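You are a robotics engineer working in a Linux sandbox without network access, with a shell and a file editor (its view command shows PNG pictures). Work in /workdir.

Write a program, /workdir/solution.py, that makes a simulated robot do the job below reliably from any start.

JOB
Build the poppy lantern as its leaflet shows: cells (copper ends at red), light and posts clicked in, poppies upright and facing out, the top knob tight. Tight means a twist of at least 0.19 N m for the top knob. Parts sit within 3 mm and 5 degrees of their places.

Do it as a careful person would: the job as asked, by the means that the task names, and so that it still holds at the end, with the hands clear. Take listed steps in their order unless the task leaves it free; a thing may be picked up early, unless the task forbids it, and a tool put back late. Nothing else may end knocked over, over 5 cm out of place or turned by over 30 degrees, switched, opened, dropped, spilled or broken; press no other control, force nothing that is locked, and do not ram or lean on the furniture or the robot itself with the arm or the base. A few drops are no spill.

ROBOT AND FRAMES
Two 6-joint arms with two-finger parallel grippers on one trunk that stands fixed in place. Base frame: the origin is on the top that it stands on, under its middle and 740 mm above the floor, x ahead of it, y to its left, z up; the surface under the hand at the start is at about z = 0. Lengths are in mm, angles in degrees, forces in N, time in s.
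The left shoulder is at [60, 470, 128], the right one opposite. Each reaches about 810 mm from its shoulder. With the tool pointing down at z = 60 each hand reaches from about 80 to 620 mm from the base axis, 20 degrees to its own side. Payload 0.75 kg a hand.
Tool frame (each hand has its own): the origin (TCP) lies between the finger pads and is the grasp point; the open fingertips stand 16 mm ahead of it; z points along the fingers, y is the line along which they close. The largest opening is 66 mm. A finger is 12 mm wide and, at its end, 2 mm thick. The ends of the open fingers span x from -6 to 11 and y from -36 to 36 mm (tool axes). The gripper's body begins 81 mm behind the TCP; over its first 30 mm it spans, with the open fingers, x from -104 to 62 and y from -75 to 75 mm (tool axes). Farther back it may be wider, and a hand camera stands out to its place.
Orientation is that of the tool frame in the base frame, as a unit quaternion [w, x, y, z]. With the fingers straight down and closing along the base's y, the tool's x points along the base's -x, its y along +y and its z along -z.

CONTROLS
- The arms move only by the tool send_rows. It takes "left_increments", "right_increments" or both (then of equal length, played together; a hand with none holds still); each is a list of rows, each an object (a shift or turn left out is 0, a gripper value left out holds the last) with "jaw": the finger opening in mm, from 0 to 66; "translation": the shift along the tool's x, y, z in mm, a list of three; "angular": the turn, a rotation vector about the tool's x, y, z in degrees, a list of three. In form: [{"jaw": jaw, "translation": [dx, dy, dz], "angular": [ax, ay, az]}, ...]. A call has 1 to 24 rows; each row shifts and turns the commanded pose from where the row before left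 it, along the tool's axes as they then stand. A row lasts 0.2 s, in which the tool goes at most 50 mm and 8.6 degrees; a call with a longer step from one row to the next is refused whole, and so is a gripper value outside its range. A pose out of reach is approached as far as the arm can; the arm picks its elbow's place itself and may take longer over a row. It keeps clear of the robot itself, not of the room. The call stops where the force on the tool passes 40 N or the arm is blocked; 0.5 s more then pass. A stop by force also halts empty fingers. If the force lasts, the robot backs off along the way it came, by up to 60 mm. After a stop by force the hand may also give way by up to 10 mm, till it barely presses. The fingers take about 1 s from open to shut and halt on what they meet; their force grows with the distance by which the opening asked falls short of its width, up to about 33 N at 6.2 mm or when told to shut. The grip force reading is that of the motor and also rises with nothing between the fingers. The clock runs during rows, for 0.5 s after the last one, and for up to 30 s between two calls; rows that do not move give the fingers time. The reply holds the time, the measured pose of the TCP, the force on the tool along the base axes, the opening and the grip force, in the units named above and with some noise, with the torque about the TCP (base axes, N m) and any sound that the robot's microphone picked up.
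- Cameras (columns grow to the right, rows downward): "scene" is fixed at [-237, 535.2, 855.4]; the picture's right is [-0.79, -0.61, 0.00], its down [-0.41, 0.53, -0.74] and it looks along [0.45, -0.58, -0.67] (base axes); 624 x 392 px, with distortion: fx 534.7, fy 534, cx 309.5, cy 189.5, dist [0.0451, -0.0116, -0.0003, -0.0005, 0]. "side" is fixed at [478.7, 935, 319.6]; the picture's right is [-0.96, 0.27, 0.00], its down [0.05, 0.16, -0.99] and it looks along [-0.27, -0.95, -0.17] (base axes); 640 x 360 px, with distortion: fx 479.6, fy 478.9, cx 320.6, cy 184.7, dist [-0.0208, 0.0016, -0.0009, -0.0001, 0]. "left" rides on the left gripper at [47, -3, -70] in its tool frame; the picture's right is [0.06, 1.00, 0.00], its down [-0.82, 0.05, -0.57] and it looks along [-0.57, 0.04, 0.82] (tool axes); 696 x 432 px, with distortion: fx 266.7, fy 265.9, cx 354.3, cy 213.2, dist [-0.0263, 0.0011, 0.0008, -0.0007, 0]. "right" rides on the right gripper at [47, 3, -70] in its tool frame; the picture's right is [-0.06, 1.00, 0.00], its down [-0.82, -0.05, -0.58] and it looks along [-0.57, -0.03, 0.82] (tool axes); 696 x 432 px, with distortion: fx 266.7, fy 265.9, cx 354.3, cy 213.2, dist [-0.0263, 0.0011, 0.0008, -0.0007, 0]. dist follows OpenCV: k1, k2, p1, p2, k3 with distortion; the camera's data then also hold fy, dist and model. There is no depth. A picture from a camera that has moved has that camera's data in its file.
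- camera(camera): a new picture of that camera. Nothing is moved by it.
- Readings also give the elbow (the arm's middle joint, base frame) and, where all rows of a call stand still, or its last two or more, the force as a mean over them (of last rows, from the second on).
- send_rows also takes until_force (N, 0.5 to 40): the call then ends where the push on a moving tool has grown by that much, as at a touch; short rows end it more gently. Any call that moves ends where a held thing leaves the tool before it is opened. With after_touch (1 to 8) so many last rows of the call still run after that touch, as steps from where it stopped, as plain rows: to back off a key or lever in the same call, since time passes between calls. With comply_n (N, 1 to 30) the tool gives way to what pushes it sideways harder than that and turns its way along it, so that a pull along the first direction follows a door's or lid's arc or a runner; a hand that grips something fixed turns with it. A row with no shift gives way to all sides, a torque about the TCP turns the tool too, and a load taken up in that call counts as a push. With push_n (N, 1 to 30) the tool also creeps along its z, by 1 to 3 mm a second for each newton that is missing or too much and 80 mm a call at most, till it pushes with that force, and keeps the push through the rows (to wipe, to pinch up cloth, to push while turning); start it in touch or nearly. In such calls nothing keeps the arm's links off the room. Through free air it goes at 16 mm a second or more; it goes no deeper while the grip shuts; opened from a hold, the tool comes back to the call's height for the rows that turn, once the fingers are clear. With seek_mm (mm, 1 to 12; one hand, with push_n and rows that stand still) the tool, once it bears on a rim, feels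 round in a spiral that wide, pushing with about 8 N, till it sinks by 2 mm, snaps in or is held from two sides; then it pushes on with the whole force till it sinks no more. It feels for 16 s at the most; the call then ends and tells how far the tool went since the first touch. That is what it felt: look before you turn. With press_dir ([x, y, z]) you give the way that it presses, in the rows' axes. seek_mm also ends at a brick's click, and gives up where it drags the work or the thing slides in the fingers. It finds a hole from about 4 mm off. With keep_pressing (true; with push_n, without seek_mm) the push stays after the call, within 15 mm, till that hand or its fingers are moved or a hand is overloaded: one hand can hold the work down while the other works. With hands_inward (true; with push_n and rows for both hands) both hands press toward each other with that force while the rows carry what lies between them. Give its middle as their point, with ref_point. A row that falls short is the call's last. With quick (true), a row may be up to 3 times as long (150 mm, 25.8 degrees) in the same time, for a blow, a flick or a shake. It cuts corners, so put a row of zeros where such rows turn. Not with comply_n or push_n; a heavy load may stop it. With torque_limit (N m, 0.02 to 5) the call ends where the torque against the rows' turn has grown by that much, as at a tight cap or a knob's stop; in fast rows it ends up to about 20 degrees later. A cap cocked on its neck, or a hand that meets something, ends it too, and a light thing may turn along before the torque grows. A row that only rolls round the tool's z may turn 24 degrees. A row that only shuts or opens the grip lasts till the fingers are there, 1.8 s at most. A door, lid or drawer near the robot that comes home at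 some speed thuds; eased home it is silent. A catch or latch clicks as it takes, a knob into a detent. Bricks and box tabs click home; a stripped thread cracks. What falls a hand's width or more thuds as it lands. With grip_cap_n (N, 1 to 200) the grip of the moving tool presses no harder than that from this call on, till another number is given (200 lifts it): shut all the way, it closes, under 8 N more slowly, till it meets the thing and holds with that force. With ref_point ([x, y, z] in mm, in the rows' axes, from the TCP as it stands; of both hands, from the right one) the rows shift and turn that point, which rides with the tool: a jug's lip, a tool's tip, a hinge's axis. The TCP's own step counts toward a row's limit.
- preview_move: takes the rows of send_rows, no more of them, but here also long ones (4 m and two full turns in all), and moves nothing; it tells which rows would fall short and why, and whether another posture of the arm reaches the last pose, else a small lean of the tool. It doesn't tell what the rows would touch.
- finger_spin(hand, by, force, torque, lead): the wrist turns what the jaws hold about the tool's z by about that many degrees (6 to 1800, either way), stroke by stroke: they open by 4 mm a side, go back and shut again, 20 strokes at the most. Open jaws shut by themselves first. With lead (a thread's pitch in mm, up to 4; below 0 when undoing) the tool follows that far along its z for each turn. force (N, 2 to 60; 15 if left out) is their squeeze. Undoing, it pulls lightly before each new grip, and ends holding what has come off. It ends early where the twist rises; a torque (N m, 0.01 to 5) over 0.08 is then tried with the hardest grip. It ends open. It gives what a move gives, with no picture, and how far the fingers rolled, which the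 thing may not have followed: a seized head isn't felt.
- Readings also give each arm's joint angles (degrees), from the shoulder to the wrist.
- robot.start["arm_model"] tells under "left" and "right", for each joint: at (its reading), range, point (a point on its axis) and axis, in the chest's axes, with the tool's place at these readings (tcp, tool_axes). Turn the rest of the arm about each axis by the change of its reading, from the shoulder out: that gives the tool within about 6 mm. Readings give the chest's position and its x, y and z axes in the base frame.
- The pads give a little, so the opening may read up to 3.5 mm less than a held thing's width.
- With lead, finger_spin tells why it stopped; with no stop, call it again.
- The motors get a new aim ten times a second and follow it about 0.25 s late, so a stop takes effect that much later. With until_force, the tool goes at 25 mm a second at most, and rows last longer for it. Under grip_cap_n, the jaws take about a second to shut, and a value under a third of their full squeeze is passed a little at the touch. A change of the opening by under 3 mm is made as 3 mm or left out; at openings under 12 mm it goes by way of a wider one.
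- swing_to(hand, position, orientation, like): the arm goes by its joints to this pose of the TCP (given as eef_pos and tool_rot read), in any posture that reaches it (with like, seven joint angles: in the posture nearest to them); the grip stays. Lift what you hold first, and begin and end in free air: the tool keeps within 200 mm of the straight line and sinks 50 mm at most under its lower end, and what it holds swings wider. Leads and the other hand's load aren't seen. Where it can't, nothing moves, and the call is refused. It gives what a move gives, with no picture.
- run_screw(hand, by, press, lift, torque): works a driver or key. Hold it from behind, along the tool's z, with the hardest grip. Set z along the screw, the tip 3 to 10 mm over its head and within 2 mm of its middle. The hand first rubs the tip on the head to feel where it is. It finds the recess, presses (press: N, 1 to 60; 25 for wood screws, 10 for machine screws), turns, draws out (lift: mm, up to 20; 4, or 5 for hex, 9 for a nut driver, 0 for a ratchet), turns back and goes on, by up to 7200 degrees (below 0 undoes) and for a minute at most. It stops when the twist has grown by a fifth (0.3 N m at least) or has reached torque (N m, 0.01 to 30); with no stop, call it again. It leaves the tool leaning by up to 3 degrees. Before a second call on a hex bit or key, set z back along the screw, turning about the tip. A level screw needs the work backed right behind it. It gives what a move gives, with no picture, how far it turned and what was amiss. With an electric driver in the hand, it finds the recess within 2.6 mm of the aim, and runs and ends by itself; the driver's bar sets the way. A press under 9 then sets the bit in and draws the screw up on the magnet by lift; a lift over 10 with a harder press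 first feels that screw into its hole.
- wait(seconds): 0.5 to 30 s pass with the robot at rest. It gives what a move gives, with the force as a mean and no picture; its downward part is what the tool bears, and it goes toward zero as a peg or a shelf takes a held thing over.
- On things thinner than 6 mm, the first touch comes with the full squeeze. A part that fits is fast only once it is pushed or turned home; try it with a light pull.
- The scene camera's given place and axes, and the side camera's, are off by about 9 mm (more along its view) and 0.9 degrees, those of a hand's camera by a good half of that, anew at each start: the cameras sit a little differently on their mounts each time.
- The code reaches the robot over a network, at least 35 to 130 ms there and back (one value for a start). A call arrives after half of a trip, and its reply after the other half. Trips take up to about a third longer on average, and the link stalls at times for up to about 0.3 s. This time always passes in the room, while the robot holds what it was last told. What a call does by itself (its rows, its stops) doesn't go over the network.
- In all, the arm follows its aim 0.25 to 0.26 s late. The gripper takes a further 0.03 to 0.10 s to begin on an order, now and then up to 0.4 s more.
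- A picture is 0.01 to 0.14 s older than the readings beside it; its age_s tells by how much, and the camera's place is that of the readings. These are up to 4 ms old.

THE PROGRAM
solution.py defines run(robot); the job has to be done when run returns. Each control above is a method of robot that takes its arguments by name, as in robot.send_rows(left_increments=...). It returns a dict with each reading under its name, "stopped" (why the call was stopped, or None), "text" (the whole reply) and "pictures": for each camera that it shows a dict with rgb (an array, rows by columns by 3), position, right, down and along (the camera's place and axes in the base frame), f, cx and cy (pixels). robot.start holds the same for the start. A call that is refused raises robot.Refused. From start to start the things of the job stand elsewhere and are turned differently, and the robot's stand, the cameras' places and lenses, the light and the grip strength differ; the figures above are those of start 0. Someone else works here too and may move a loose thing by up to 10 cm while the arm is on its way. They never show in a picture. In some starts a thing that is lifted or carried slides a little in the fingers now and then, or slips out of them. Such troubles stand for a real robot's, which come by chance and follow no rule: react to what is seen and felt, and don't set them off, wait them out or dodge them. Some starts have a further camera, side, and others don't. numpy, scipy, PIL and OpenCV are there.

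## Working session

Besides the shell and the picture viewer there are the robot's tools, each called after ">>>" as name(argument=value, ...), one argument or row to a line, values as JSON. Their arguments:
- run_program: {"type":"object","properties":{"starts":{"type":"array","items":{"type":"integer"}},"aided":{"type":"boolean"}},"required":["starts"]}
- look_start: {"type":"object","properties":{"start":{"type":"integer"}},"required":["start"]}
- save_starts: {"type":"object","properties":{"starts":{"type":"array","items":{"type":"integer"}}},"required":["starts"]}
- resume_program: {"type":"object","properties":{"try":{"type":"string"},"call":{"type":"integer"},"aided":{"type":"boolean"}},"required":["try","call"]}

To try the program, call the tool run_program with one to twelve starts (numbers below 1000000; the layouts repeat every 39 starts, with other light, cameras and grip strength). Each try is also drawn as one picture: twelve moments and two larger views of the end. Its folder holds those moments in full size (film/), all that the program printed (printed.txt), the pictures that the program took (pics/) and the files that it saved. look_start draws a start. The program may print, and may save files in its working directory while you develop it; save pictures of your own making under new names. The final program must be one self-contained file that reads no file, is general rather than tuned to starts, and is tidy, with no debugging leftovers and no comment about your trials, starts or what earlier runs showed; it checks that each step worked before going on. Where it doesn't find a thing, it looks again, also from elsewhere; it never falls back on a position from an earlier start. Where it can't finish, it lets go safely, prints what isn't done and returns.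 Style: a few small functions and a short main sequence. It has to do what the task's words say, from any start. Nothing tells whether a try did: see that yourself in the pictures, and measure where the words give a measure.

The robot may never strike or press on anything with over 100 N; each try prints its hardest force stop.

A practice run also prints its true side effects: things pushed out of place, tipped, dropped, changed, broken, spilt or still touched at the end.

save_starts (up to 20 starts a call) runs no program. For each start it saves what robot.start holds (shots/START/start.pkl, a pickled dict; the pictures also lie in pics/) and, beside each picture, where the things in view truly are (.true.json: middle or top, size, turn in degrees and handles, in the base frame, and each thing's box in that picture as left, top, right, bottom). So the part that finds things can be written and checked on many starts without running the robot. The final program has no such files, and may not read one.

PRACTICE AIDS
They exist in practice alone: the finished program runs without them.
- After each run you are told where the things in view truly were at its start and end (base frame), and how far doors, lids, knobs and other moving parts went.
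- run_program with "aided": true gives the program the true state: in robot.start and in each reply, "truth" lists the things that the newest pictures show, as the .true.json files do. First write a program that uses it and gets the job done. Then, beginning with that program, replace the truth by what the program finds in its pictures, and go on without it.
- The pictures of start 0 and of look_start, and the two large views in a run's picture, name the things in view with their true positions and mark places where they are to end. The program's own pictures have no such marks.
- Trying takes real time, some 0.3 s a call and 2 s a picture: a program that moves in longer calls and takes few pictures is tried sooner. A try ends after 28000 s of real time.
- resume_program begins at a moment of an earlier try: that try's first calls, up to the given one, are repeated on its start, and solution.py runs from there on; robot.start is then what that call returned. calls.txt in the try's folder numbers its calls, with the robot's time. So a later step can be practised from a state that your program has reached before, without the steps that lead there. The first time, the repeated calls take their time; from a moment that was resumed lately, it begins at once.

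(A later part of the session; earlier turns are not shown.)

```bash
cd /workdir && ./pr.sh $(ls runs | grep ^036_)
```

```text
== 036_start10 |68 cell R11 >5 * @-1 |106 cell R21 >7 * @-0 |138 light R41~ g65(1,7) >43~ @-1 |163 light R46 g69(1,12) >45 g56(1,11) <REPLAN> >44 * @-4 |201 post R0 >0 * seek-3 @-3 |238 post R0 A52 >0 * seek-1 @-1 |263 post R0 >0 * @2 |301 post R0 >0 * seek-2 @-2 |329 pane L3~ r62(3,0) W62(3,0) >0 @-1 |386 pane L15~ p44 W55(2,5) p49 <Setback: the pane is not where it was.> |422 pane L15~ W53(3,5) >14~ @-1 |471 pane R0 >3 @1 |514 pane L15 g66(10,4) r66(5,0) >19 S71(10,4) g71(10,4) @1 |564 pane L14 p56(5,0) W70(9,3) <TRUTH moved panel rack [318. 137. 10.] -> [304. 147. 10.] tilt 0 call 578> r47 W72(10,0) >14~ @-0 |603 pane L15 S59(15,10) g63(15,10) >5~ S70(16,10) g70(16,10) <REPLAN> >15 <BLOCKED> >15 @3 |665 top R0 >0 w66(0.4) @-3 |695 roof R0 >0 w72(0.3) @-2 |729 knob L15 >13 @-4 |770 tight R0........ M0.35 M0.38 @-5 k71(5,30) <KNOB [-0.08 -0.19 -6.76 0. 0.01 30.2 ]>  
== 036_start16 |67 cell R0 >6 * @-4 |102 cell R10 >7 * @-2 |140 light R32 >60 * seek-3 @-3 |168 post R0 >0 * seek-1 @-1 |198 post R0 >0 * @-3 |229 post R0 >0 * @-2 |260 post R0 >0 * @-1 |289 pane R2 <TRUTH moved poppy pane [300. 135. 52.] -> [288. 130. 52.] tilt 6 call 305> r49(8,0) W49(6,1) W50(6,1) >2 <BLOCKED> >0 @-2 |349 pane L14 r59(4,1) W59(4,1) p65(6,6) r74(4,0) >15 @-4 |395 pane L29 p75(1,8) f9 >29 <BLOCKED> >29 @-2 |472 pane L29 W52(3,0) p75(1,8) f5 >28 @0 |516 top R0 >0 w65(1.0) @-3 |545 roof R0 >0 w76(0.8) @-0 |580 knob L15 >14 @-0 |619 tight R0 k60........ M0.33 M0.38 @-4 k66(5,28) <KNOB [-0.66 0.14 -5.73 0.03 0.05 28.91]>  
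== 036_start17 |69 cell R23 >22 * @-2 |99 cell R11 c49 <Setback: the cell is not where it was.> |127 cell R0 >7 * @-2 <Setback: a light stick was not found.> |177 light R50 l41(2,6) W73(7,6) >45 * @0 |214 post R14 A55 >15 * @-5 |246 post R0 A53 >0 * seek-1 @-1 |278 post R0 >0 * @-3 |315 post R0 >0 * @-2 |347 pane L15 >14 @-1 |395 pane R30 r66(3,1) <TRUTH moved poppy pane [290. 115. 52.] -> [282. 114. 52.] tilt 0 call 408> r68(3,0) >30 S73(5,1) @0 |444 pane L3 >0 @-1 |488 pane L15 p66(4,6) r76(4,0) >14 g73 @2 |531 top R0 >0 w70(0.5) @-3 |563 roof R0 >0 w76(0.5) @-1 |609 knob L15 >14 @-4 |659 tight R0........ M0.33 M0.36 @-4 k72(5,32) <KNOB [-0.55 -0.12 -6.95 0.02 -0. 32.03]>  
== 036_start25 |70 cell R1 >9 * @-1 |105 cell R22 >12 * @0 |142 light R46 l62(2,14) f7 g66(1,21) >40~ @-8 |167 light R61 l36(3,7) W45(11,9) W68(11,18) |170 light R47 l47(4,10) W69(6,1) >44 * seek-1 @-3 |198 post R0 >1 * @-4 |238 post R0 >1 * seek1 @1 |262 post R0 >0 seek11 seek10 <BLOCKED> >0 * seek-0 @-0 |306 post R0 <TRUTH moved parts stand [258. -229. 10.] -> [251. -234. 10.] tilt 0 call 318> s79(3,0) >0 * @-4 |347 pane R15 r70(3,1) >15 <BLOCKED> >16 @0 |415 pane R14 >14 <BLOCKED> >14 @3 |482 pane L15 r68(4,1) >16 @1 |533 pane L14 r72(3,1) >16 @2 |585 top R0 >0 w72(2.2) seek-2 @-2 |617 roof R0 >0 w75(3.1) seek15 seek1 <BLOCKED> >1 w74(2.9) seek-1 @-1 |660 knob R15 k70(3,0) >13 @-4 |698 tight R0........ M0.37 @-5 k71(5,30) <KNOB [1. -0.63 -6.53 0. 0.01 29. ]>  
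== 036_start31 |67 cell R0 >6 * @-2 |99 cell R12 >8 * @-3 |130 light R40 >61 seek2 seek1 <BLOCKED> >60 seek11 seek11 <BLOCKED> >62 seek3 seek3 <BLOCKED> >63 * @-3 |233 post R0 >0 * seek-2 @-1 |260 post R0 >0 * @-2 |295 post R0 >0 seek12 seek10 <BLOCKED> >0 * @-3 |341 post R0 >0 * @-3 |381 pane R15 r68(3,1) >16 @1 |426 pane L15 >14 @0 |475 pane L30 >29 S73(3,1) @1 |523 pane L15 r71(3,1) >13 S73(7,1) @-0 |571 top R0 >0 w70(0.8) @-3 |606 roof R0 >0 w77(1.2) @-1 |640 knob L14 S60(1,4) >10~ @-2 |666 knob R0 k73(5,0) >0 @-0 |702 tight R0........ M0.34 M0.36 @-5 k71(5,30) <KNOB [1.18 0.41 -6.32 -0.02 0.02 31.12]>   
== 036_start32 |68 cell R22 <TRUTH moved light stick [146. -350. 16.] -> [146. -371. 10.] tilt 92 call 79> >6 * @-1 |101 cell R4 c49(3,1) W64(5,2) c68(3,4) >8 * @-1 |142 light R18~ l21(2,8) W50(24,20) |145 light R29~ l67(2,26) |148 light R29~ >28~ @-1 |172 light R31 >59 * @-2 |203 post R0 >0 * seek-2 @-2 |234 post R0 >0 seek13 seek11 <BLOCKED> >0 * @-1 |294 post R0 s79(3,0) >0 seek12 seek9 <BLOCKED> >0 * @-7 |348 post R0 >0 * @1 |379 pane R15 r69(3,0) >15 <BLOCKED> >15 @1 |458 pane R14 r71(3,0) >16 @2 |506 pane R15 >15 @3 |558 pane L30 r67(5,1) p46 <Setback: the pane is not where it was.> r69(4,1) |593 pane L30 p71 r74(3,1) >30 <BLOCKED> >29 <BLOCKED> >30 @2 |680 top R0 >0 w72(1.8) @-3 |712 roof R0 >0 w77(1.9) @-1 |748 knob R15 k71(3,1) >12 @-0 |783 tight R0 k68(3,2)........ M0.32 M0.42 @-4 k70(5,30) <KNOB [0.46 -0.8 -6.89 -0.01 0.01 30.87]>  
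== 036_start35 |68 cell R26 >22 * @-1 |101 cell R22 >5 * @-2 |135 light R1 >90 w62(1.7) * @-3 |165 post R0 >0 * seek-2 @-4 |198 post R0 >0 * seek-1 @-1 |227 post R0 >0 * @-1 |260 post R0 >0 * @-1 |291 pane R3 >0 @1 |340 pane R15 r64(3,0) >14 @-1 |387 pane L2~ r59(3,0) W57(3,0) r63(3,0) >0~ <BLOCKED> >1~ r68(4,1) <BLOCKED> >2~ <BLOCKED> >2~ S57(6,0) g57(6,0) <BLOCKED> >2~ S72(3,2) <BLOCKED> >0~ <TRUTH moved panel rack [342. 78. 10.] -> [340. 88. 10.] tilt 0 call 501> r71(4,1) <BLOCKED> >1~ r69(3,0) @-1 |538 pane R15 p76(0,5) >14 @-1 |581 pane L29 p57(4,0) W70(4,2) >30 <BLOCKED> >28 @1 |646 top R0 >0 w69(0.2) @-0 |676 roof R0 r39 <Setback: the roof is not where it was.> |712 roof R0 >0 w77(1.3) seek-1 <BLOCKED> >0 w75(0.8) @-2 |772 knob R15 k71(3,2) >13 @-3 |807 tight R0........ M0.36 @-5 k71(6,31) <KNOB [0.55 -0.56 -6.68 0.01 0.01 31.31]>  
== 036_start37 |67 cell R0 >7 * @0 |100 cell R0 >7 * @-1 |136 light R2~ >1~ @-2 |156 light R48 l60(4,10) W72(4,12) g75(1,16) >44 g65(0,8) <REPLAN> >44 * seek-1 @-1 |194 post R0 >0 * @-2 |225 post R0 >1 * seek-0 @-0 |255 post R0 >0 * @-4 |286 post R0 >0 * @1 |319 pane R14 >14 @1 |360 pane R15 W69(6,1) >13 @-1 |405 pane L15 r64(4,1) p76(0,7) r73(4,1) >16 @-4 |454 pane L15 p66(3,6) f4 <TRUTH moved panel rack [322. 92. 10.] -> [312. 91. 10.] tilt 0 call 469> r76(3,0) >14 @-1 |503 top R0 >0 w71(1.1) @-1 |536 roof R0 >1 w78(1.3) seek-1 @-1 |564 knob L15 k64(3,2) >13 @-1 |603 tight R0........ M0.36 @-5 k73(5,30) <KNOB [0.45 1.05 -6.97 0. -0.01 32.31]>  
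```

>>> run_program(
  starts=[22,24,26,28,29,33,34,36],
  aided=true,
)

```text
start 22: the program ran to its end; ended at 1652 s after 793 calls; force stops 0; side effects: none; picture: runs/037_start22/film.png
truly, at the start (base frame, mm): lantern base middle [262.0, -126.0, 21.0], turned 80.0 degrees; poppy pane middle [154.0, 36.0, 52.0], turned -79.0 degrees; poppy pane middle [189.0, 43.0, 52.0], turned -79.0 degrees; poppy pane middle [229.0, 50.0, 52.0], turned -79.0 degrees; poppy pane middle [265.0, 57.0, 52.0], turned -79.0 degrees; top frame middle [451.0, -316.0, 24.0], turned -94.0 degrees; lantern roof middle [435.0, -159.0, 19.0], turned 87.0 degrees; lantern cell middle [180.0, -268.0, 7.0], turned 1.0 degrees; lantern cell middle [302.0, -316.0, 17.0], turned -98.0 degrees; light stick middle [294.0, -368.0, 16.0], turned 136.0 degrees; grooved post middle [352.0, -299.0, 65.0], turned -98.0 degrees; grooved post middle [347.0, -338.0, 65.0], turned -98.0 degrees; grooved post middle [342.0, -376.0, 65.0], turned -98.0 degrees; grooved post middle [337.0, -415.0, 65.0], turned -98.0 degrees; top knob middle [472.0, 39.0, 15.0], turned -78.0 degrees; spacer sleeve middle [410.0, 406.0, 26.0], turned 90.0 degrees
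truly, at the end (base frame, mm): lantern base middle [261.0, -126.0, 21.0], turned 79.0 degrees; poppy pane middle [270.0, -81.0, 74.0], turned 169.0 degrees; poppy pane middle [216.0, -117.0, 74.0], turned -101.0 degrees; poppy pane middle [253.0, -171.0, 74.0], turned -11.0 degrees; poppy pane middle [306.0, -135.0, 74.0], turned 79.0 degrees; top frame middle [261.0, -126.0, 146.0], turned -102.0 degrees; lantern roof middle [261.0, -126.0, 145.0], turned 77.0 degrees; lantern cell middle [236.0, -121.0, 37.0], turned 78.0 degrees; lantern cell middle [287.0, -131.0, 37.0], turned 79.0 degrees; light stick middle [261.0, -126.0, 52.0], turned 170.0 degrees; grooved post middle [315.0, -90.0, 73.0], turned -11.0 degrees; grooved post middle [298.0, -180.0, 73.0], turned -11.0 degrees; grooved post middle [208.0, -163.0, 73.0], turned -12.0 degrees; grooved post middle [225.0, -72.0, 73.0], turned -101.0 degrees; top knob middle [261.0, -126.0, 178.0], turned -117.0 degrees; motor driver middle [326.0, 365.0, 22.0], turned -90.0 degrees

start 24: the program ran to its end; ended at 1555 s after 784 calls; force stops 0; side effects: none; picture: runs/037_start24/film.png
truly, at the start (base frame, mm): lantern base middle [292.0, -25.0, 21.0], turned -94.0 degrees; poppy pane middle [158.0, 131.0, 52.0], turned -84.0 degrees; poppy pane middle [194.0, 135.0, 52.0], turned -84.0 degrees; poppy pane middle [234.0, 139.0, 52.0], turned -84.0 degrees; poppy pane middle [270.0, 143.0, 52.0], turned -84.0 degrees; top frame middle [411.0, -262.0, 24.0], turned -92.0 degrees; lantern roof middle [441.0, -60.0, 19.0], turned -93.0 degrees; lantern cell middle [138.0, -115.0, 7.0], turned -170.0 degrees; lantern cell middle [255.0, -181.0, 17.0], turned -95.0 degrees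; light stick middle [159.0, 8.0, 10.0], turned -74.0 degrees; grooved post middle [305.0, -162.0, 65.0], turned -95.0 degrees; grooved post middle [301.0, -201.0, 65.0], turned -95.0 degrees; grooved post middle [297.0, -240.0, 65.0], turned -95.0 degrees; grooved post middle [294.0, -279.0, 65.0], turned -95.0 degrees; top knob middle [404.0, 78.0, 15.0], turned -175.0 degrees; parts stand middle [254.0, -216.0, 10.0], turned -95.0 degrees
truly, at the end (base frame, mm): lantern base middle [293.0, -23.0, 21.0], turned -95.0 degrees; poppy pane middle [289.0, -69.0, 74.0], turned -5.0 degrees; poppy pane middle [248.0, -20.0, 74.0], turned -95.0 degrees; poppy pane middle [339.0, -28.0, 74.0], turned 85.0 degrees; poppy pane middle [297.0, 22.0, 74.0], turned 175.0 degrees; top frame middle [292.0, -23.0, 146.0], turned -95.0 degrees; lantern roof middle [292.0, -23.0, 145.0], turned -96.0 degrees; lantern cell middle [319.0, -26.0, 37.0], turned -95.0 degrees; lantern cell middle [267.0, -21.0, 38.0], turned -95.0 degrees; light stick middle [293.0, -23.0, 52.0], turned 175.0 degrees; grooved post middle [343.0, 19.0, 73.0], turned -95.0 degrees; grooved post middle [335.0, -73.0, 73.0], turned -95.0 degrees; grooved post middle [243.0, -65.0, 73.0], turned -95.0 degrees; grooved post middle [251.0, 26.0, 73.0], turned -95.0 degrees; top knob middle [292.0, -23.0, 178.0], turned 117.0 degrees; motor driver middle [326.0, 385.0, 22.0], turned -90.0 degrees

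start 26: the program ran to its end; ended at 1920 s after 916 calls; force stops 0; side effects: none; picture: runs/037_start26/film.png
truly, at the start (base frame, mm): lantern base middle [252.0, -85.0, 21.0], turned 180.0 degrees; poppy pane middle [169.0, 121.0, 52.0], turned -111.0 degrees; poppy pane middle [202.0, 108.0, 52.0], turned -111.0 degrees; poppy pane middle [240.0, 94.0, 52.0], turned -111.0 degrees; poppy pane middle [274.0, 81.0, 52.0], turned -111.0 degrees; top frame middle [436.0, -299.0, 24.0], turned -99.0 degrees; lantern roof middle [442.0, -12.0, 19.0], turned -80.0 degrees; lantern cell middle [127.0, -160.0, 7.0], turned 125.0 degrees; lantern cell middle [365.0, -169.0, 7.0], turned 2.0 degrees; light stick middle [198.0, -278.0, 14.0], turned -97.0 degrees; grooved post middle [303.0, -226.0, 65.0], turned -77.0 degrees; grooved post middle [312.0, -264.0, 65.0], turned -77.0 degrees; grooved post middle [321.0, -302.0, 65.0], turned -77.0 degrees; grooved post middle [330.0, -340.0, 65.0], turned -77.0 degrees; top knob middle [415.0, 163.0, 15.0], turned -51.0 degrees; panel rack middle [221.0, 101.0, 10.0], turned -111.0 degrees
truly, at the end (base frame, mm): lantern base middle [252.0, -85.0, 21.0], turned 179.0 degrees; poppy pane middle [206.0, -84.0, 74.0], turned -91.0 degrees; poppy pane middle [252.0, -130.0, 74.0], turned -1.0 degrees; poppy pane middle [299.0, -85.0, 74.0], turned 89.0 degrees; poppy pane middle [253.0, -39.0, 74.0], turned 179.0 degrees; top frame middle [252.0, -85.0, 146.0], turned -92.0 degrees; lantern roof middle [251.0, -85.0, 145.0], turned -91.0 degrees; lantern cell middle [252.0, -111.0, 37.0], turned 179.0 degrees; lantern cell middle [253.0, -59.0, 37.0], turned 179.0 degrees; light stick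 middle [252.0, -85.0, 52.0], turned 179.0 degrees; grooved post middle [299.0, -39.0, 73.0], turned -2.0 degrees; grooved post middle [298.0, -131.0, 73.0], turned -91.0 degrees; grooved post middle [206.0, -130.0, 73.0], turned -2.0 degrees; grooved post middle [207.0, -38.0, 73.0], turned -2.0 degrees; top knob middle [252.0, -85.0, 178.0], turned 162.0 degrees; heater relay middle [280.0, 335.0, 20.0], turned -90.0 degrees

start 28: the program ran to its end; ended at 1958 s after 900 calls; force stops 0; side effects: none; picture: runs/037_start28/film.png
truly, at the start (base frame, mm): lantern base middle [179.0, -71.0, 21.0], turned -7.0 degrees; poppy pane middle [196.0, 99.0, 52.0], turned -80.0 degrees; poppy pane middle [232.0, 105.0, 52.0], turned -80.0 degrees; poppy pane middle [272.0, 112.0, 52.0], turned -80.0 degrees; poppy pane middle [307.0, 118.0, 52.0], turned -80.0 degrees; top frame middle [428.0, -249.0, 24.0], turned -87.0 degrees; lantern roof middle [360.0, -95.0, 19.0], turned -102.0 degrees; lantern cell middle [156.0, -188.0, 7.0], turned 149.0 degrees; lantern cell middle [272.0, -246.0, 17.0], turned -87.0 degrees; light stick middle [424.0, -380.0, 10.0], turned -123.0 degrees; grooved post middle [318.0, -220.0, 65.0], turned -87.0 degrees; grooved post middle [320.0, -259.0, 65.0], turned -87.0 degrees; grooved post middle [322.0, -298.0, 65.0], turned -87.0 degrees; grooved post middle [324.0, -337.0, 65.0], turned -87.0 degrees; top knob middle [458.0, 29.0, 15.0], turned 142.0 degrees; panel rack middle [252.0, 108.0, 10.0], turned -80.0 degrees
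truly, at the end (base frame, mm): lantern base middle [178.0, -70.0, 21.0], turned -7.0 degrees; poppy pane middle [173.0, -116.0, 74.0], turned -7.0 degrees; poppy pane middle [224.0, -75.0, 74.0], turned 83.0 degrees; poppy pane middle [133.0, -65.0, 74.0], turned -97.0 degrees; poppy pane middle [184.0, -24.0, 74.0], turned 173.0 degrees; top frame middle [178.0, -70.0, 146.0], turned -7.0 degrees; lantern roof middle [179.0, -70.0, 145.0], turned -98.0 degrees; lantern cell middle [181.0, -45.0, 37.0], turned -7.0 degrees; lantern cell middle [175.0, -96.0, 37.0], turned -7.0 degrees; light stick middle [178.0, -70.0, 52.0], turned -7.0 degrees; grooved post middle [229.0, -30.0, 73.0], turned -6.0 degrees; grooved post middle [218.0, -121.0, 73.0], turned -96.0 degrees; grooved post middle [127.0, -111.0, 73.0], turned -96.0 degrees; grooved post middle [138.0, -19.0, 73.0], turned -96.0 degrees; top knob middle [178.0, -70.0, 178.0], turned 113.0 degrees; motor driver middle [326.0, 415.0, 22.0], turned -90.0 degrees

start 29: the program ran to its end; ended at 1569 s after 779 calls; force stops 0; side effects: none; picture: runs/037_start29/film.png
truly, at the start (base frame, mm): lantern base middle [301.0, -76.0, 21.0], turned 0.0 degrees; poppy pane middle [196.0, 118.0, 52.0], turned -92.0 degrees; poppy pane middle [232.0, 117.0, 52.0], turned -92.0 degrees; poppy pane middle [273.0, 116.0, 52.0], turned -92.0 degrees; poppy pane middle [309.0, 115.0, 52.0], turned -92.0 degrees; top frame middle [450.0, -270.0, 24.0], turned -90.0 degrees; lantern roof middle [452.0, -113.0, 19.0], turned -89.0 degrees; lantern cell middle [108.0, -221.0, 7.0], turned -23.0 degrees; lantern cell middle [294.0, -207.0, 12.0], turned 95.0 degrees; light stick middle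 [96.0, -80.0, 10.0], turned -159.0 degrees; grooved post middle [334.0, -226.0, 65.0], turned -81.0 degrees; grooved post middle [340.0, -265.0, 65.0], turned -81.0 degrees; grooved post middle [346.0, -303.0, 65.0], turned -81.0 degrees; grooved post middle [353.0, -342.0, 65.0], turned -81.0 degrees; top knob middle [427.0, 34.0, 15.0], turned -164.0 degrees; panel rack middle [253.0, 117.0, 10.0], turned -92.0 degrees
truly, at the end (base frame, mm): lantern base middle [300.0, -76.0, 21.0], turned 0.0 degrees; poppy pane middle [300.0, -30.0, 74.0], turned 180.0 degrees; poppy pane middle [299.0, -122.0, 74.0], turned 0.0 degrees; poppy pane middle [254.0, -75.0, 74.0], turned -91.0 degrees; poppy pane middle [347.0, -77.0, 74.0], turned 90.0 degrees; top frame middle [300.0, -76.0, 146.0], turned -91.0 degrees; lantern roof middle [300.0, -75.0, 145.0], turned -92.0 degrees; lantern cell middle [300.0, -102.0, 37.0], turned -1.0 degrees; lantern cell middle [300.0, -50.0, 38.0], turned -1.0 degrees; light stick middle [300.0, -76.0, 52.0], turned 1.0 degrees; grooved post middle [346.0, -122.0, 73.0], turned -1.0 degrees; grooved post middle [346.0, -30.0, 73.0], turned -1.0 degrees; grooved post middle [254.0, -122.0, 73.0], turned -91.0 degrees; grooved post middle [254.0, -30.0, 73.0], turned -1.0 degrees; top knob middle [300.0, -76.0, 178.0], turned 165.0 degrees; motor driver middle [326.0, 415.0, 22.0], turned -90.0 degrees

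start 33: the program ran to its end; ended at 1562 s after 789 calls; force stops 0; side effects: none; picture: runs/037_start33/film.png
truly, at the start (base frame, mm): lantern base middle [285.0, -114.0, 21.0], turned 8.0 degrees; poppy pane middle [277.0, 49.0, 52.0], turned -103.0 degrees; poppy pane middle [312.0, 41.0, 52.0], turned -103.0 degrees; poppy pane middle [352.0, 31.0, 52.0], turned -103.0 degrees; poppy pane middle [387.0, 23.0, 52.0], turned -103.0 degrees; top frame middle [442.0, -289.0, 24.0], turned -92.0 degrees; lantern roof middle [441.0, -115.0, 19.0], turned -90.0 degrees; lantern cell middle [128.0, -188.0, 7.0], turned -118.0 degrees; lantern cell middle [282.0, -240.0, 17.0], turned -90.0 degrees; light stick middle [225.0, -404.0, 10.0], turned 100.0 degrees; grooved post middle [330.0, -216.0, 65.0], turned -90.0 degrees; grooved post middle [330.0, -255.0, 65.0], turned -90.0 degrees; grooved post middle [330.0, -294.0, 65.0], turned -90.0 degrees; grooved post middle [330.0, -333.0, 65.0], turned -90.0 degrees; top knob middle [477.0, 87.0, 15.0], turned 38.0 degrees; spacer sleeve middle [410.0, 456.0, 26.0], turned 90.0 degrees
truly, at the end (base frame, mm): lantern base middle [283.0, -115.0, 21.0], turned 9.0 degrees; poppy pane middle [238.0, -121.0, 74.0], turned -81.0 degrees; poppy pane middle [329.0, -107.0, 74.0], turned 99.0 degrees; poppy pane middle [290.0, -160.0, 74.0], turned 9.0 degrees; poppy pane middle [277.0, -69.0, 74.0], turned -171.0 degrees; top frame middle [283.0, -115.0, 146.0], turned -82.0 degrees; lantern roof middle [283.0, -114.0, 145.0], turned -83.0 degrees; lantern cell middle [287.0, -140.0, 38.0], turned 9.0 degrees; light stick middle [283.0, -115.0, 52.0], turned 8.0 degrees; grooved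 post middle [322.0, -62.0, 73.0], turned 9.0 degrees; grooved post middle [245.0, -167.0, 73.0], turned -81.0 degrees; grooved post middle [336.0, -153.0, 73.0], turned -81.0 degrees; grooved post middle [231.0, -76.0, 73.0], turned -81.0 degrees; top knob middle [283.0, -115.0, 178.0], turned -9.0 degrees; motor driver middle [326.0, 415.0, 22.0], turned -90.0 degrees; radio module middle [280.0, 415.0, 18.0], turned -90.0 degrees

start 34: the program ran to its end; ended at 1540 s after 799 calls; force stops 0; side effects: none; picture: runs/037_start34/film.png
truly, at the start (base frame, mm): lantern base middle [176.0, -49.0, 21.0], turned 94.0 degrees; poppy pane middle [158.0, 145.0, 52.0], turned -114.0 degrees; poppy pane middle [191.0, 131.0, 52.0], turned -114.0 degrees; poppy pane middle [228.0, 114.0, 52.0], turned -114.0 degrees; poppy pane middle [261.0, 100.0, 52.0], turned -114.0 degrees; top frame middle [400.0, -246.0, 24.0], turned -83.0 degrees; lantern roof middle [393.0, -59.0, 19.0], turned -88.0 degrees; lantern cell middle [110.0, -168.0, 7.0], turned 99.0 degrees; lantern cell middle [225.0, -210.0, 17.0], turned -81.0 degrees; light stick middle [249.0, -321.0, 15.0], turned -125.0 degrees; grooved post middle [269.0, -179.0, 65.0], turned -81.0 degrees; grooved post middle [275.0, -218.0, 65.0], turned -81.0 degrees; grooved post middle [281.0, -257.0, 65.0], turned -81.0 degrees; grooved post middle [287.0, -295.0, 65.0], turned -81.0 degrees; top knob middle [383.0, 47.0, 15.0], turned 169.0 degrees; spacer sleeve middle [360.0, 454.0, 26.0], turned 90.0 degrees
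truly, at the end (base frame, mm): lantern base middle [176.0, -49.0, 21.0], turned 93.0 degrees; poppy pane middle [173.0, -3.0, 74.0], turned -177.0 degrees; poppy pane middle [222.0, -47.0, 74.0], turned 93.0 degrees; poppy pane middle [178.0, -95.0, 74.0], turned 3.0 degrees; poppy pane middle [129.0, -52.0, 74.0], turned -86.0 degrees; top frame middle [175.0, -49.0, 146.0], turned -87.0 degrees; lantern roof middle [175.0, -48.0, 145.0], turned -87.0 degrees; lantern cell middle [150.0, -51.0, 37.0], turned 93.0 degrees; lantern cell middle [202.0, -48.0, 37.0], turned 93.0 degrees; light stick middle [176.0, -49.0, 52.0], turned 6.0 degrees; grooved post middle [224.0, -93.0, 73.0], turned -86.0 degrees; grooved post middle [219.0, -1.0, 73.0], turned -86.0 degrees; grooved post middle [132.0, -98.0, 73.0], turned -86.0 degrees; grooved post middle [127.0, -6.0, 73.0], turned 4.0 degrees; top knob middle [175.0, -49.0, 178.0], turned 167.0 degrees; motor driver middle [276.0, 385.0, 22.0], turned -90.0 degrees

start 36: the program ran to its end; ended at 887 s after 349 calls; force stops 0; side effects: none; picture: runs/037_start36/film.png
truly, at the start (base frame, mm): lantern base middle [283.0, -99.0, 21.0], turned -88.0 degrees; poppy pane middle [159.0, 75.0, 52.0], turned -90.0 degrees; poppy pane middle [195.0, 75.0, 52.0], turned -90.0 degrees; poppy pane middle [236.0, 75.0, 52.0], turned -90.0 degrees; poppy pane middle [272.0, 76.0, 52.0], turned -90.0 degrees; top frame middle [412.0, -303.0, 24.0], turned -85.0 degrees; lantern roof middle [443.0, -93.0, 19.0], turned 175.0 degrees; lantern cell middle [173.0, -186.0, 7.0], turned 29.0 degrees; lantern cell middle [249.0, -282.0, 17.0], turned -110.0 degrees; light stick middle [140.0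, -33.0, 10.0], turned 51.0 degrees; grooved post middle [302.0, -276.0, 65.0], turned -110.0 degrees; grooved post middle [289.0, -313.0, 65.0], turned -110.0 degrees; grooved post middle [276.0, -349.0, 65.0], turned -110.0 degrees; grooved post middle [263.0, -386.0, 65.0], turned -110.0 degrees; top knob middle [401.0, 117.0, 15.0], turned -2.0 degrees; panel rack middle [216.0, 75.0, 10.0], turned -90.0 degrees
truly, at the end (base frame, mm): lantern base middle [283.0, -99.0, 21.0], turned -88.0 degrees; poppy pane middle [159.0, 75.0, 52.0], turned -90.0 degrees; poppy pane middle [195.0, 75.0, 52.0], turned -90.0 degrees; poppy pane middle [236.0, 75.0, 52.0], turned -90.0 degrees; poppy pane middle [272.0, 76.0, 52.0], turned -90.0 degrees; top frame middle [412.0, -303.0, 24.0], turned -85.0 degrees; lantern roof middle [443.0, -93.0, 19.0], turned 175.0 degrees; lantern cell middle [309.0, -98.0, 37.0], turned -88.0 degrees; lantern cell middle [257.0, -99.0, 37.0], turned -88.0 degrees; light stick middle [36.0, -47.0, 10.0], turned -62.0 degrees; grooved post middle [302.0, -276.0, 65.0], turned -110.0 degrees; grooved post middle [289.0, -313.0, 65.0], turned -110.0 degrees; grooved post middle [276.0, -349.0, 65.0], turned -110.0 degrees; grooved post middle [263.0, -386.0, 65.0], turned -110.0 degrees; top knob middle [401.0, 117.0, 15.0], turned -2.0 degrees; motor driver middle [326.0, 375.0, 22.0], turned -90.0 degrees
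```

```bash
cd /workdir && ./pr.sh $(ls runs | grep ^037_); grep -n -v "^  z \|^CALL" runs/037_start36/printed.txt | sed -n 60,200p | cut -c1-200
```

```text
== 037_start22 |68 cell R0 >5 * @-2 |102 cell R22 >6 * @-1 |136 light R48 l62(1,8) >45 * seek-1 @-2 |164 post R1 >0 * seek-3 @-3 |198 post R0 >1 * @-4 |232 post R0 >0 seek12 seek10 <BLOCKED> >0 * @-2 |281 post R0 <TRUTH moved parts stand [300. -351. 10.] -> [289. -352. 10.] tilt 0 call 293> s74(3,0) >0 seek12 seek10 <BLOCKED> >0 * @-5 |337 pane R3 r61(3,0) W61(5,0) r59(4,0) W59(4,0) >0 @-2 |381 pane R3 >0 @-0 |425 pane R1 p53(4,4) W68(7,1) r68(3,0) >0 @-1 |468 pane R14 >15 @-4 |517 top R0 >0 w70(1.7) seek-0 <BLOCKED> >0 w73(2.5) seek1 @1 |564 roof R0 >0 w77(2.5) @-2 |604 knob L30 k70(3,1) >31 @-2 |649 tight R0........ M0.37 @-4 k73(6,32) <KNOB [-0.09 -0.29 -6.76 0. 0.01 30.63]>  
== 037_start24 |67 cell R22 >5 * @-3 |97 cell R0 >7 * @-3 |132 light R47 g68(1,10) >44 g64(1,7) <REPLAN> >44 * seek-4 @-4 |183 post R0 >0 * seek-2 @-3 |216 post R0 >0 * seek-0 @-0 |243 post R0 >0 * seek-2 @-3 |271 post R15 >15 * @-3 |300 pane R15 r64(6,1) p59(4,1) W65(5,1) g72(9,1) r67(3,1) >15 @2 |350 pane L15 r63(6,0) >16 @1 |403 pane L30 >30 @-1 |445 pane L1 r74(4,1) >0 @-1 |492 top R0 >0 w75(0.6) @0 |528 roof R0 >0 w76(1.8) @-2 |567 knob L15 k71(3,2) k25 <Setback: the knob is not where it was.> |600 knob L14 k69(3,1) >13 @-2 |642 tight R0 k71(3,0)........ M0.36 @-6 k66(4,11) <KNOB [0.42 0.26 -5.52 0.03 0.05 -10.57]>  
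== 037_start26 |66 cell R1 >6 * @-1 |99 cell R0 >8 * @-1 |131 light R21 S66 f1 >60 * @-4 |165 post R0 >0 * seek-2 @-2 |199 post R0 >0 * @-2 |231 post R0 >0 seek11 seek9 <BLOCKED> >0 * seek-0 @-0 |281 post R0 >0 * @-1 |317 pane R15 >15 <BLOCKED> >14 @1 |391 pane R14 >14 <BLOCKED> >14 S70(12,3) g70(12,3) @0 P100(4,3) |465 pane R2 >0 @-2 P100(4,2) |512 pane R2 >0 @1 |551 pane R15 >14 @1 |597 pane R14 r73(3,0) >14 @2 |642 top R0 >0 w61(0.6) seek6 <BLOCKED> >0 g71(1,7) w64(0.7) <REPLAN> >0 w65(0.6) @-1 |697 roof R15 >14 w75(1.0) seek-1 @-1 |726 knob L29 >31 @-1 |773 tight R0........ M0.38 @-4 k70(3,30) <KNOB [-0.52 -0.57 -4.92 -0.04 0. 29.54]>  
== 037_start28 |69 cell R0 >6 * @-1 |102 cell R22 >6 * @-0 |129 light R46 >45 g63(1,5) seek9 seek9 <BLOCKED> >45 * seek-0 @-0 |188 post R0 >1 * seek-2 @-2 |216 post R0 >0 * seek-1 @-1 |248 post R0 >0 seek11 seek9 <BLOCKED> >0 S71(4,3) * seek-0 @-0 |294 post R0 >0 * @-2 |329 pane R15 >15 @1 |375 pane R15 r69(4,0) >11 @0 |425 pane L14 r74(4,0) >15 @-1 |473 pane L1 r74(3,0) >1~ @-1 |506 pane L0 >1~ @-1 |541 pane L0 >1~ @-1 |577 pane L0 >1~ @-2 |606 pane R15 r73(4,0) >15 @1 |651 top R0 >0 w70(0.9) @-1 |681 roof R0 >0 w74(1.3) seek0 @-0 |713 knob L15 k67(1,4) S61(1,7) g65(1,6) >21 S68(2,8) g68(2,8) <REPLAN> >12 @-2 |758 tight R0........ M0.36 @-5 k69(6,32) <KNOB [-0.11 0.25 -6.54 -0. 0.01 30.69]>  
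== 037_start29 |67 cell R0 >7 * @-2 |101 cell R27 >7 * @-1 |138 light R48 >45 * seek-1 @-4 |169 post R0 >0 * seek-3 @-3 |203 post R0 >0 * seek-1 @-1 |227 post R0 s74(3,0) >0 * @-3 |261 post R0 >0 * @-3 |293 pane R15 r73 >15 @0 |336 pane R15 r69(5,1) >14 <BLOCKED> >14 @-1 |399 pane R29 <TRUTH moved panel rack [253. 117. 10.] -> [246. 112. 10.] tilt 0 call 413> >28 S72(3,1) <BLOCKED> >29 @1 |467 pane L29 r75(4,1) >31 @-1 |519 top R0 >0 w74(0.9) @1 |553 roof R0 >0 w77(1.0) @-0 |588 knob L30 k71(3,0) >31 @-5 |637 tight R0........ M0.36 @-6 k73(4,31) <KNOB [-0.41 -0.57 -4.95 0.05 -0.03 31.73]>  
== 037_start33 |68 cell R1 c31 <Setback: the cell is not where it was.> |99 cell R22 >6 * @-2 |129 cell R14 >7 * @-0 |172 light R46 >45 * @-1 |209 post R0 >0 * seek-3 @-3 |244 post R0 >0 * seek-1 @-1 |268 post R0 >0 * @-1 |300 post R0 <TRUTH moved parts stand [285. -275. 10.] -> [277. -280. 10.] tilt 0 call 313> s75(3,0) >0 * seek-2 @-2 |332 pane R14 >15 @1 |377 pane R14 r57(3,1) W67(4,0) >16 @1 |429 pane R14 r66(3,0) >16 @0 |479 pane R14 <TRUTH moved panel rack [332. 36. 10.] -> [326. 29. 10.] tilt 0 call 493> r75(3,0) >15 @2 |527 top R0 >0 w63(0.5) @-2 |559 roof R0 >0 w77(0.7) @-2 |600 knob L30 k69(4,3) >31 @0 |644 tight R0........ M0.38 @-5 k70(6,35) <KNOB [0.11 -0.39 -6.75 0.02 0.03 30.56]>   
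== 037_start34 |69 cell R22 >7 * @-2 |101 cell R0 >5 * @-3 |133 light R39~ >30~ @-4 |156 light R46 l52(2,5) W61(2,6) g61(3,7) >43 g66(2,11) <REPLAN> >44 * seek-0 @-0 |194 post R0 >0 * @-4 |230 post R0 >0 * @-4 |260 post R1 >0 * @-2 |289 post R0 >0 * @-3 |325 pane R15 g70 >15 @-1 |367 pane R14 >14 @0 P100(5,3) |412 pane R3 >0 @-1 |460 pane L14 r72(3,0) >16 @2 |510 pane L2 >0 @1 |559 top R0 >0 w73(0.2) @-1 |589 roof R0 >0 w77(0.7) seek-1 @-1 |621 knob R15 k73(3,1) >14 @-3 |657 tight R0........ M0.32 M0.40 @-4 k68(5,30) <KNOB [-0.43 -0.18 -6.67 0.01 -0.01 30.94]>  
== 037_start36 |68 cell R22 >7 * @-2 |100 cell R0 >7 * @-3 |134 light R1 <TRUTH moved light stick [140. -33. 10.] -> [36. -47. 10.] tilt 92 call 142> l46 <Setback: the light stick is not where it was.> <Setback: no grasp takes the light stick on.> |188 light R29~ l49(5,4) W47(19,9) W46(20,8) <Setback: the light stick is not where it was.> <Setback: no grasp takes the light stick on.> <Setback: no grasp takes the light stick on.> <Setback: no grasp takes the light stick on.> <Setback: no grasp takes the light stick on.> <Setback: no grasp takes the light stick on.> <Setback: no grasp takes the light stick on.> <Setback: no grasp takes the light stick on.> <Giving up: too many tries have failed.> <Not done: 1 light stick not fitted, 4 post not fitted, 4 pane not fitted, 1 top frame not fitted, 1 roof not fitted, 1 knob not fitted, knob not tight>  
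60: grip 0.71 68.67 [0.74 -0.34 1.11 0.16 -0.3 -0.15]
61: fine 0.71 68.69 [0.74 -0.35 1.15 0.17 -0.31 -0.24]
62: facing 0.0
63:PLACE lean 7.0 True call 79
64: locate base 0.67 536.63 [0.23 -0.54 -0.1 -0.15 0.2 0.08]
65: anchor left 0.66 359.68 [0.02 -0.29 -0.38 -0.13 -0.03 0.07]
66: anchor right 0.7 176.83 [0.07 0.23 0.27 -0.05 0.13 -0.07]
67: grip 0.66 101.8 [-0.56 0.31 -0.96 -0.1 0.32 0.35]
68: fine 0.66 102.78 [-0.61 0.25 -1.08 -0.09 0.43 0.21]
69: facing 0.22
70: settle [-0.15 -0.75 -0.43] [-0.03 -0.04 0.16 -0. -0.04 0.08]
71: settle [0.33 -0.13 -0.03] [-0.09 0.04 -0.06 0.09 0.06 -0.1 ]
72: hook 1.82 -1.52 [-0.31 0.08 0.06] [-1.38 -1.19 7.6 ] F [-4.6 -10.2 1.7] w 13.0 28.7
73: hook 2.12 -4.34 [-0.47 0.07 -0.11] [-1.03 0.83 7.18] F [-6.8 -12.2 0.5] w 13.0 28.9
74: hook 0.13 -5.17 [-0.55 0.16 0.05] [-1.67 2.33 6.25] F [-6.7 -10.7 -0.7] w 13.0 29.7
75: z 7 [-0.63 0.08 -0.03] [-1.23 -3.18 5.56] F [-2.5 -7.5 3.6] w 13.0 29.0
76: z 4 [-0.55 0.15 -0.11] [-0.13 -2.88 4.46] F [-1.7 -6.1 7.2] w 13.0 29.3
77: z 1 [-0.55 0.15 -0.19] [-0.04 -2.78 3.46] F [-1.5 -5.8 10.8] w 13.0 29.6
78: z -2 [-0.47 0.07 -0.17] [-0.06 -2.87 1.68] F [-0.5 -3.8 12.8] w 13.0 29.0
79: CALL 97 send_rows None snap
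80: z -5 [-0.38 0. -0.06] [0.2 -2.46 -1.18] F [-0.9 -4.6 11.2] w 13.0 29.1
81: open [-0.45 -0.08 -0.22] [1.29 -2.24 -2.48] F [-2.4 -7.2 5.6] w 24.8 0.1
82:PICK cell right lean 0.54 True call 100
83: locate cell 0.72 83.63 [0.41 0.1 -0.51 -0. -0.69 -0.61]
84: facing 0.75
85: settle [0.7 -1.21 0.96] [-0.05 -0.35 0.23 -0.31 -0.03 -0.08]
86: settle [-0.05 -0.18 -0.32] [-0.03 0.04 0.02 0.05 -0.01 -0.29]
87: locate cell 0.7 161.88 [0. -0.09 -0.46 -0. 0.36 0.04]
88: down [-0.04 -0.14 -0.21] [-0.1 1.02 1.01] F [0.7 2.8 5.7] w 24.8 0.0
89: shut [0.04 -0. -0.2 ] [-1. 0.38 -0.29] F [0.4 -0.3 5.9] w 12.7 28.8
90: up [-0.04 -0.02 -0.25] [-1.44 -1.77 -0.47] F [-0.8 0.7 -7.9] w 12.7 29.5
91: grip 0.67 69.51 [-0.34 0.05 -0.74 0.02 -0.08 -0.08]
92: fine 0.67 69.52 [-0.34 0.07 -0.74 0.01 -0.1 -0.1 ]
93: facing 0.0
94:PLACE lean 7.03 True call 111
95: locate base 0.67 527.02 [0.18 0.12 0.28 -0.05 -0.03 -0.09]
96: anchor left 0.66 350.31 [0.13 -0.13 -0.33 -0.21 -0.04 -0.03]
97: anchor right 0.69 175.65 [-0.06 0.17 0.35 -0.01 0.17 -0. ]
98: grip 0.68 95.49 [0.2 0.01 0.11 -0. 1.18 -0.06]
99: fine 0.67 95.45 [0.19 0.02 0.09 -0.01 1.2 -0.11]
100: facing 0.22
101: settle [0.54 -0.22 0.51] [-0.06 -0.03 -0.05 -0.03 0.06 -0.11]
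102: settle [-0.59 -0.4 -1.21] [0.08 0.12 0.07 -0.08 0.04 -0.12]
103: settle [-0.1 -0.32 0.88] [-0.06 -0.15 0.07 0.1 0.03 0.1 ]
104: hook 0.87 -0.57 [-0.16 0.05 0.13] [-0.26 0.45 9.59] F [-0.1 -0.9 3.3] w 12.7 28.6
105: hook 0.54 -1.81 [-0.32 0.2 0.12] [-0.46 0.43 9.05] F [-3.9 -5.8 1.3] w 12.7 29.4
106: hook 0.55 -3.06 [-0.57 0.29 0.2 ] [-0.87 0.53 7.02] F [-6.3 -10.9 -0.8] w 12.7 29.3
107: z 7 [-0.39 0.12 -0.02] [-0.46 -2.29 6.06] F [-3. -5.9 3.1] w 12.7 29.2
108: z 4 [-0.4 0.12 -0.11] [0.54 -2.08 5.36] F [-0.3 -2.7 5.7] w 12.7 28.8
109: z 1 [-0.4 0.12 -0.1 ] [0.94 -2.08 3.86] F [-2.1 -5.1 9.4] w 12.7 28.7
110: z -2 [-0.4 0.12 -0.09] [1.53 -2.07 2.47] F [-1.2 -4.4 12.1] w 12.7 28.2
111: CALL 131 send_rows None snap
112: z -5 [-0.4 0.12 -0.08] [1.6 -1.77 -0.53] F [-1.7 -2.9 11.9] w 12.7 29.2
113: open [-0.47 0.21 -0.08] [-0.04 -0.99 -2.95] F [-1. -4.8 3.4] w 24.6 0.1
114:PICK light stick right lean 1.95 True call 134
115: locate light stick 0.71 174.89 [0.27 -0.61 -0.62 -0.11 -0.3 -2.93]
116: facing 0.45
117: settle [0.28 -0.3 0.53] [-0.14 -0.08 0.03 0.22 0.06 -0.09]
118:TRUTH moved light stick [140. -33. 10.] -> [36. -47. 10.] tilt 92 call 142
119: locate light stick 0.46 298.26 [0.18 -0.18 0.25 0.1 -0.21 0.13]
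120:Setback: the light stick is not where it was.
121: locate base 0.68 1038.44 [-0.53 0.38 -0.34 -0.04 -0.12 0.07]
122: locate stand 0.72 704.78 [-0.28 0.13 -1.28 0.12 -0.11 -0.06]
123: locate rack 0.61 592.49 [-1.16 0.29 -1.86 -0.21 0.67 -0.04]
124: wide 0.62 597.79 [-1.17 0.34 -1.88 0.01 0.81 -0.02]
125: find roof 0.99 0.74 [446.85 -88.03 -0.56]
126: find roof 0.61 0.49 [413.1 -85.71 -0.44]
127: find roof 0.6 0.43 [444.74 -116.17 -0.23]
128: find top frame 0.98 0.65 [418.88 -298.68 -0.64]
129: find top frame 0.59 0.32 [370.19 -306.6 -0.73]
130: find top frame 0.56 0.32 [416.06 -250.66 -0.02]
131: find knob 0.95 0.77 [402.03 121.08 -0.48]
132: find knob 0.75 0.44 [410.18 -349.08 -0.33]
133: find knob 0.74 0.48 [464.64 -341.71 -0.26]
134: find light stick 0.92 0.55 [17.67 -57.18 10.95]
135:wall [200. -669. 450.] 0.0 [0. 0. 1.] 0.0
136:beyond [475. 500. 140.] 0.0 [0. 0. 1.] 0.0
137:base [287.01 -95.96 19.97] -87.33 [-0. 0. 1.] 0.0
138:stand [246.69 -313.83 7.57] -18.97 [-0. -0. 1.] 0.0
139:rack [216.09 77.1 7.05] 1.35 [0.01 0.01 1. ] 0.0
140:leaflet [606.31 -83.62 128.16] 0.86 [0.48 -0. 0.88] 0.0
141:post [308.21 -273.06 62.29] -19.4 [0. -0. 1.] 0.0
142:post [295.77 -309.98 62.95] -19.15 [-0. 0.01 1. ] 0.0
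143:post [282.75 -346.2 62.9 ] -21.35 [-0. 0.01 1. ] 0.0
144:post [270.43 -383.14 62.9 ] -17.7 [-0. 0. 1.] 0.0
145:pane [273.25 78.7 48.36] -178.9 [0.07 0.01 1. ] 0.82
146:pane [196.42 77.05 49.35] -178.84 [-0.04 0. 1. ] 0.25
147:pane [237.32 77.92 48.84] -178.87 [0.07 0.01 1. ] 0.73
148:pane [160.39 76.16 49.9 ] -178.81 [-0.04 0. 1. ] 0.26
149:roof [446.85 -87.97 17.99] 85.94 [-0. 0. 1.] 0.0
150:top frame [418.84 -298.71 23.11] 95.72 [-0. -0. 1.] 0.0
151:knob [402. 121.14 15.02] -0.11 [-0. 0. 1.] 0.0
152:light stick [39.7 -47.79 9.2 ] 114.47 [0.92 0.39 -0.07] -0.44
153:Setback: no grasp takes the light stick on.
154: locate base 0.67 715.67 [0.19 0.13 0.13 0.28 -0.21 -0.08]
155: locate stand 0.73 537.36 [-0.18 0.14 0.06 0.09 -0.15 -0.05]
156: locate rack 0.65 953.31 [0.59 0.06 0.63 0.32 -0.37 -0.09]
157: find roof 0.99 0.72 [447.15 -87.96 -0.95]
158: find roof 0.61 0.4 [479.96 -90.47 -0.05]
159: find roof 0.61 0.44 [413.16 -85.62 -0.15]
160: find top frame 0.99 0.65 [418.66 -298.74 -0.33]
161: find top frame 0.57 0.35 [376.92 -304.77 0.01]
162: find top frame 0.56 0.31 [411.35 -251.28 0.35]
163: find knob 0.96 0.74 [401.78 120.86 -0.26]
164: find knob 0.74 0.69 [310.46 -44.33 -0.21]
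165: find knob 0.71 0.53 [334.83 -43.68 0.01]
166: find light stick 0.7 0.47 [79.09 -33.5 14.54]
167:wall [200. -669. 450.] 0.0 [0. 0. 1.] 0.0
168:beyond [475. 500. 140.] 0.0 [0. 0. 1.] 0.0
169:base [287.05 -96.08 20.1 ] -87.41 [-0.01 0.01 1. ] 0.0
170:stand [246.55 -313.6 7.51] -19.02 [-0. -0. 1.] 0.0
171:rack [216.63 77.12 7.67] 1.26 [0.01 -0. 1. ] 0.0
172:leaflet [606.31 -83.62 128.16] 0.86 [0.48 -0. 0.88] 0.0
173:post [307.93 -272.92 62.45] -19.45 [-0. -0. 1.] 0.0
174:post [295.46 -309.83 63.05] -19.19 [-0. 0. 1.] 0.0
175:post [282.42 -346.04 62.93] -21.4 [-0.01 0.01 1. ] 0.0
176:post [270.06 -382.97 62.87] -17.75 [-0. 0. 1.] 0.0
177:pane [273.54 78.38 49.35] -178.97 [0.06 0. 1. ] 0.24
178:pane [196.69 76.86 49.85] -178.95 [-0.05 -0. 1. ] 0.28
179:pane [237.6 77.66 49.6 ] -178.94 [0.06 0. 1. ] 0.26
180:pane [160.65 76.02 50.17] -178.92 [-0.05 -0. 1. ] 0.28
181:roof [447.18 -87.99 17.6 ] 85.92 [0. -0. 1.] 0.0
182:top frame [418.6 -298.73 23.42] 95.73 [-0. 0. 1.] 0.0
183:knob [401.74 120.91 15.24] -0.27 [-0. 0. 1.] 0.0
184:light stick [56.83 -42.46 14.66] 106.72 [-0.93 -0.37 0. ] 0.19
185:PICK light stick right lean 29.0 False call 188
186: locate light stick 0.49 151.18 [-5.17 1.82 -3.08 0.28 -3.56 -3.43]
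187: wide 0.47 119.35 [-1.23 -2.28 19.19 8.91 0.47 -1.65]
188: wide 0.46 118.17 [-0.17 -2.49 19.7 8.06 2.37 -3.51]
189:Setback: the light stick is not where it was.
190: locate base 0.68 1218.72 [-0.44 -0.14 0.26 -0.22 0.58 -0.01]
191: locate stand 0.72 721.53 [0.52 -0.12 0.45 -0.04 0.08 0.11]
192: locate rack 0.62 1259.63 [0.55 -0.12 1.36 0.09 -0.14 0.07]
193: find roof 0.99 0.7 [447.1 -87.38 -1.25]
194: find roof 0.61 0.41 [413.34 -84.89 -1.06]
195: find roof 0.61 0.35 [449.05 -56.81 -0.54]
196: find top frame 0.97 0.64 [418.41 -298.35 -0.35]
197: find top frame 0.57 0.4 [375.89 -303.28 -0.56]
198: find top frame 0.56 0.32 [411.68 -249.75 0.07]
199: find knob 0.94 0.77 [402.48 121.28 -0.3 ]
200: find knob 0.74 0.47 [456.32 -256.6 -0.07]
```

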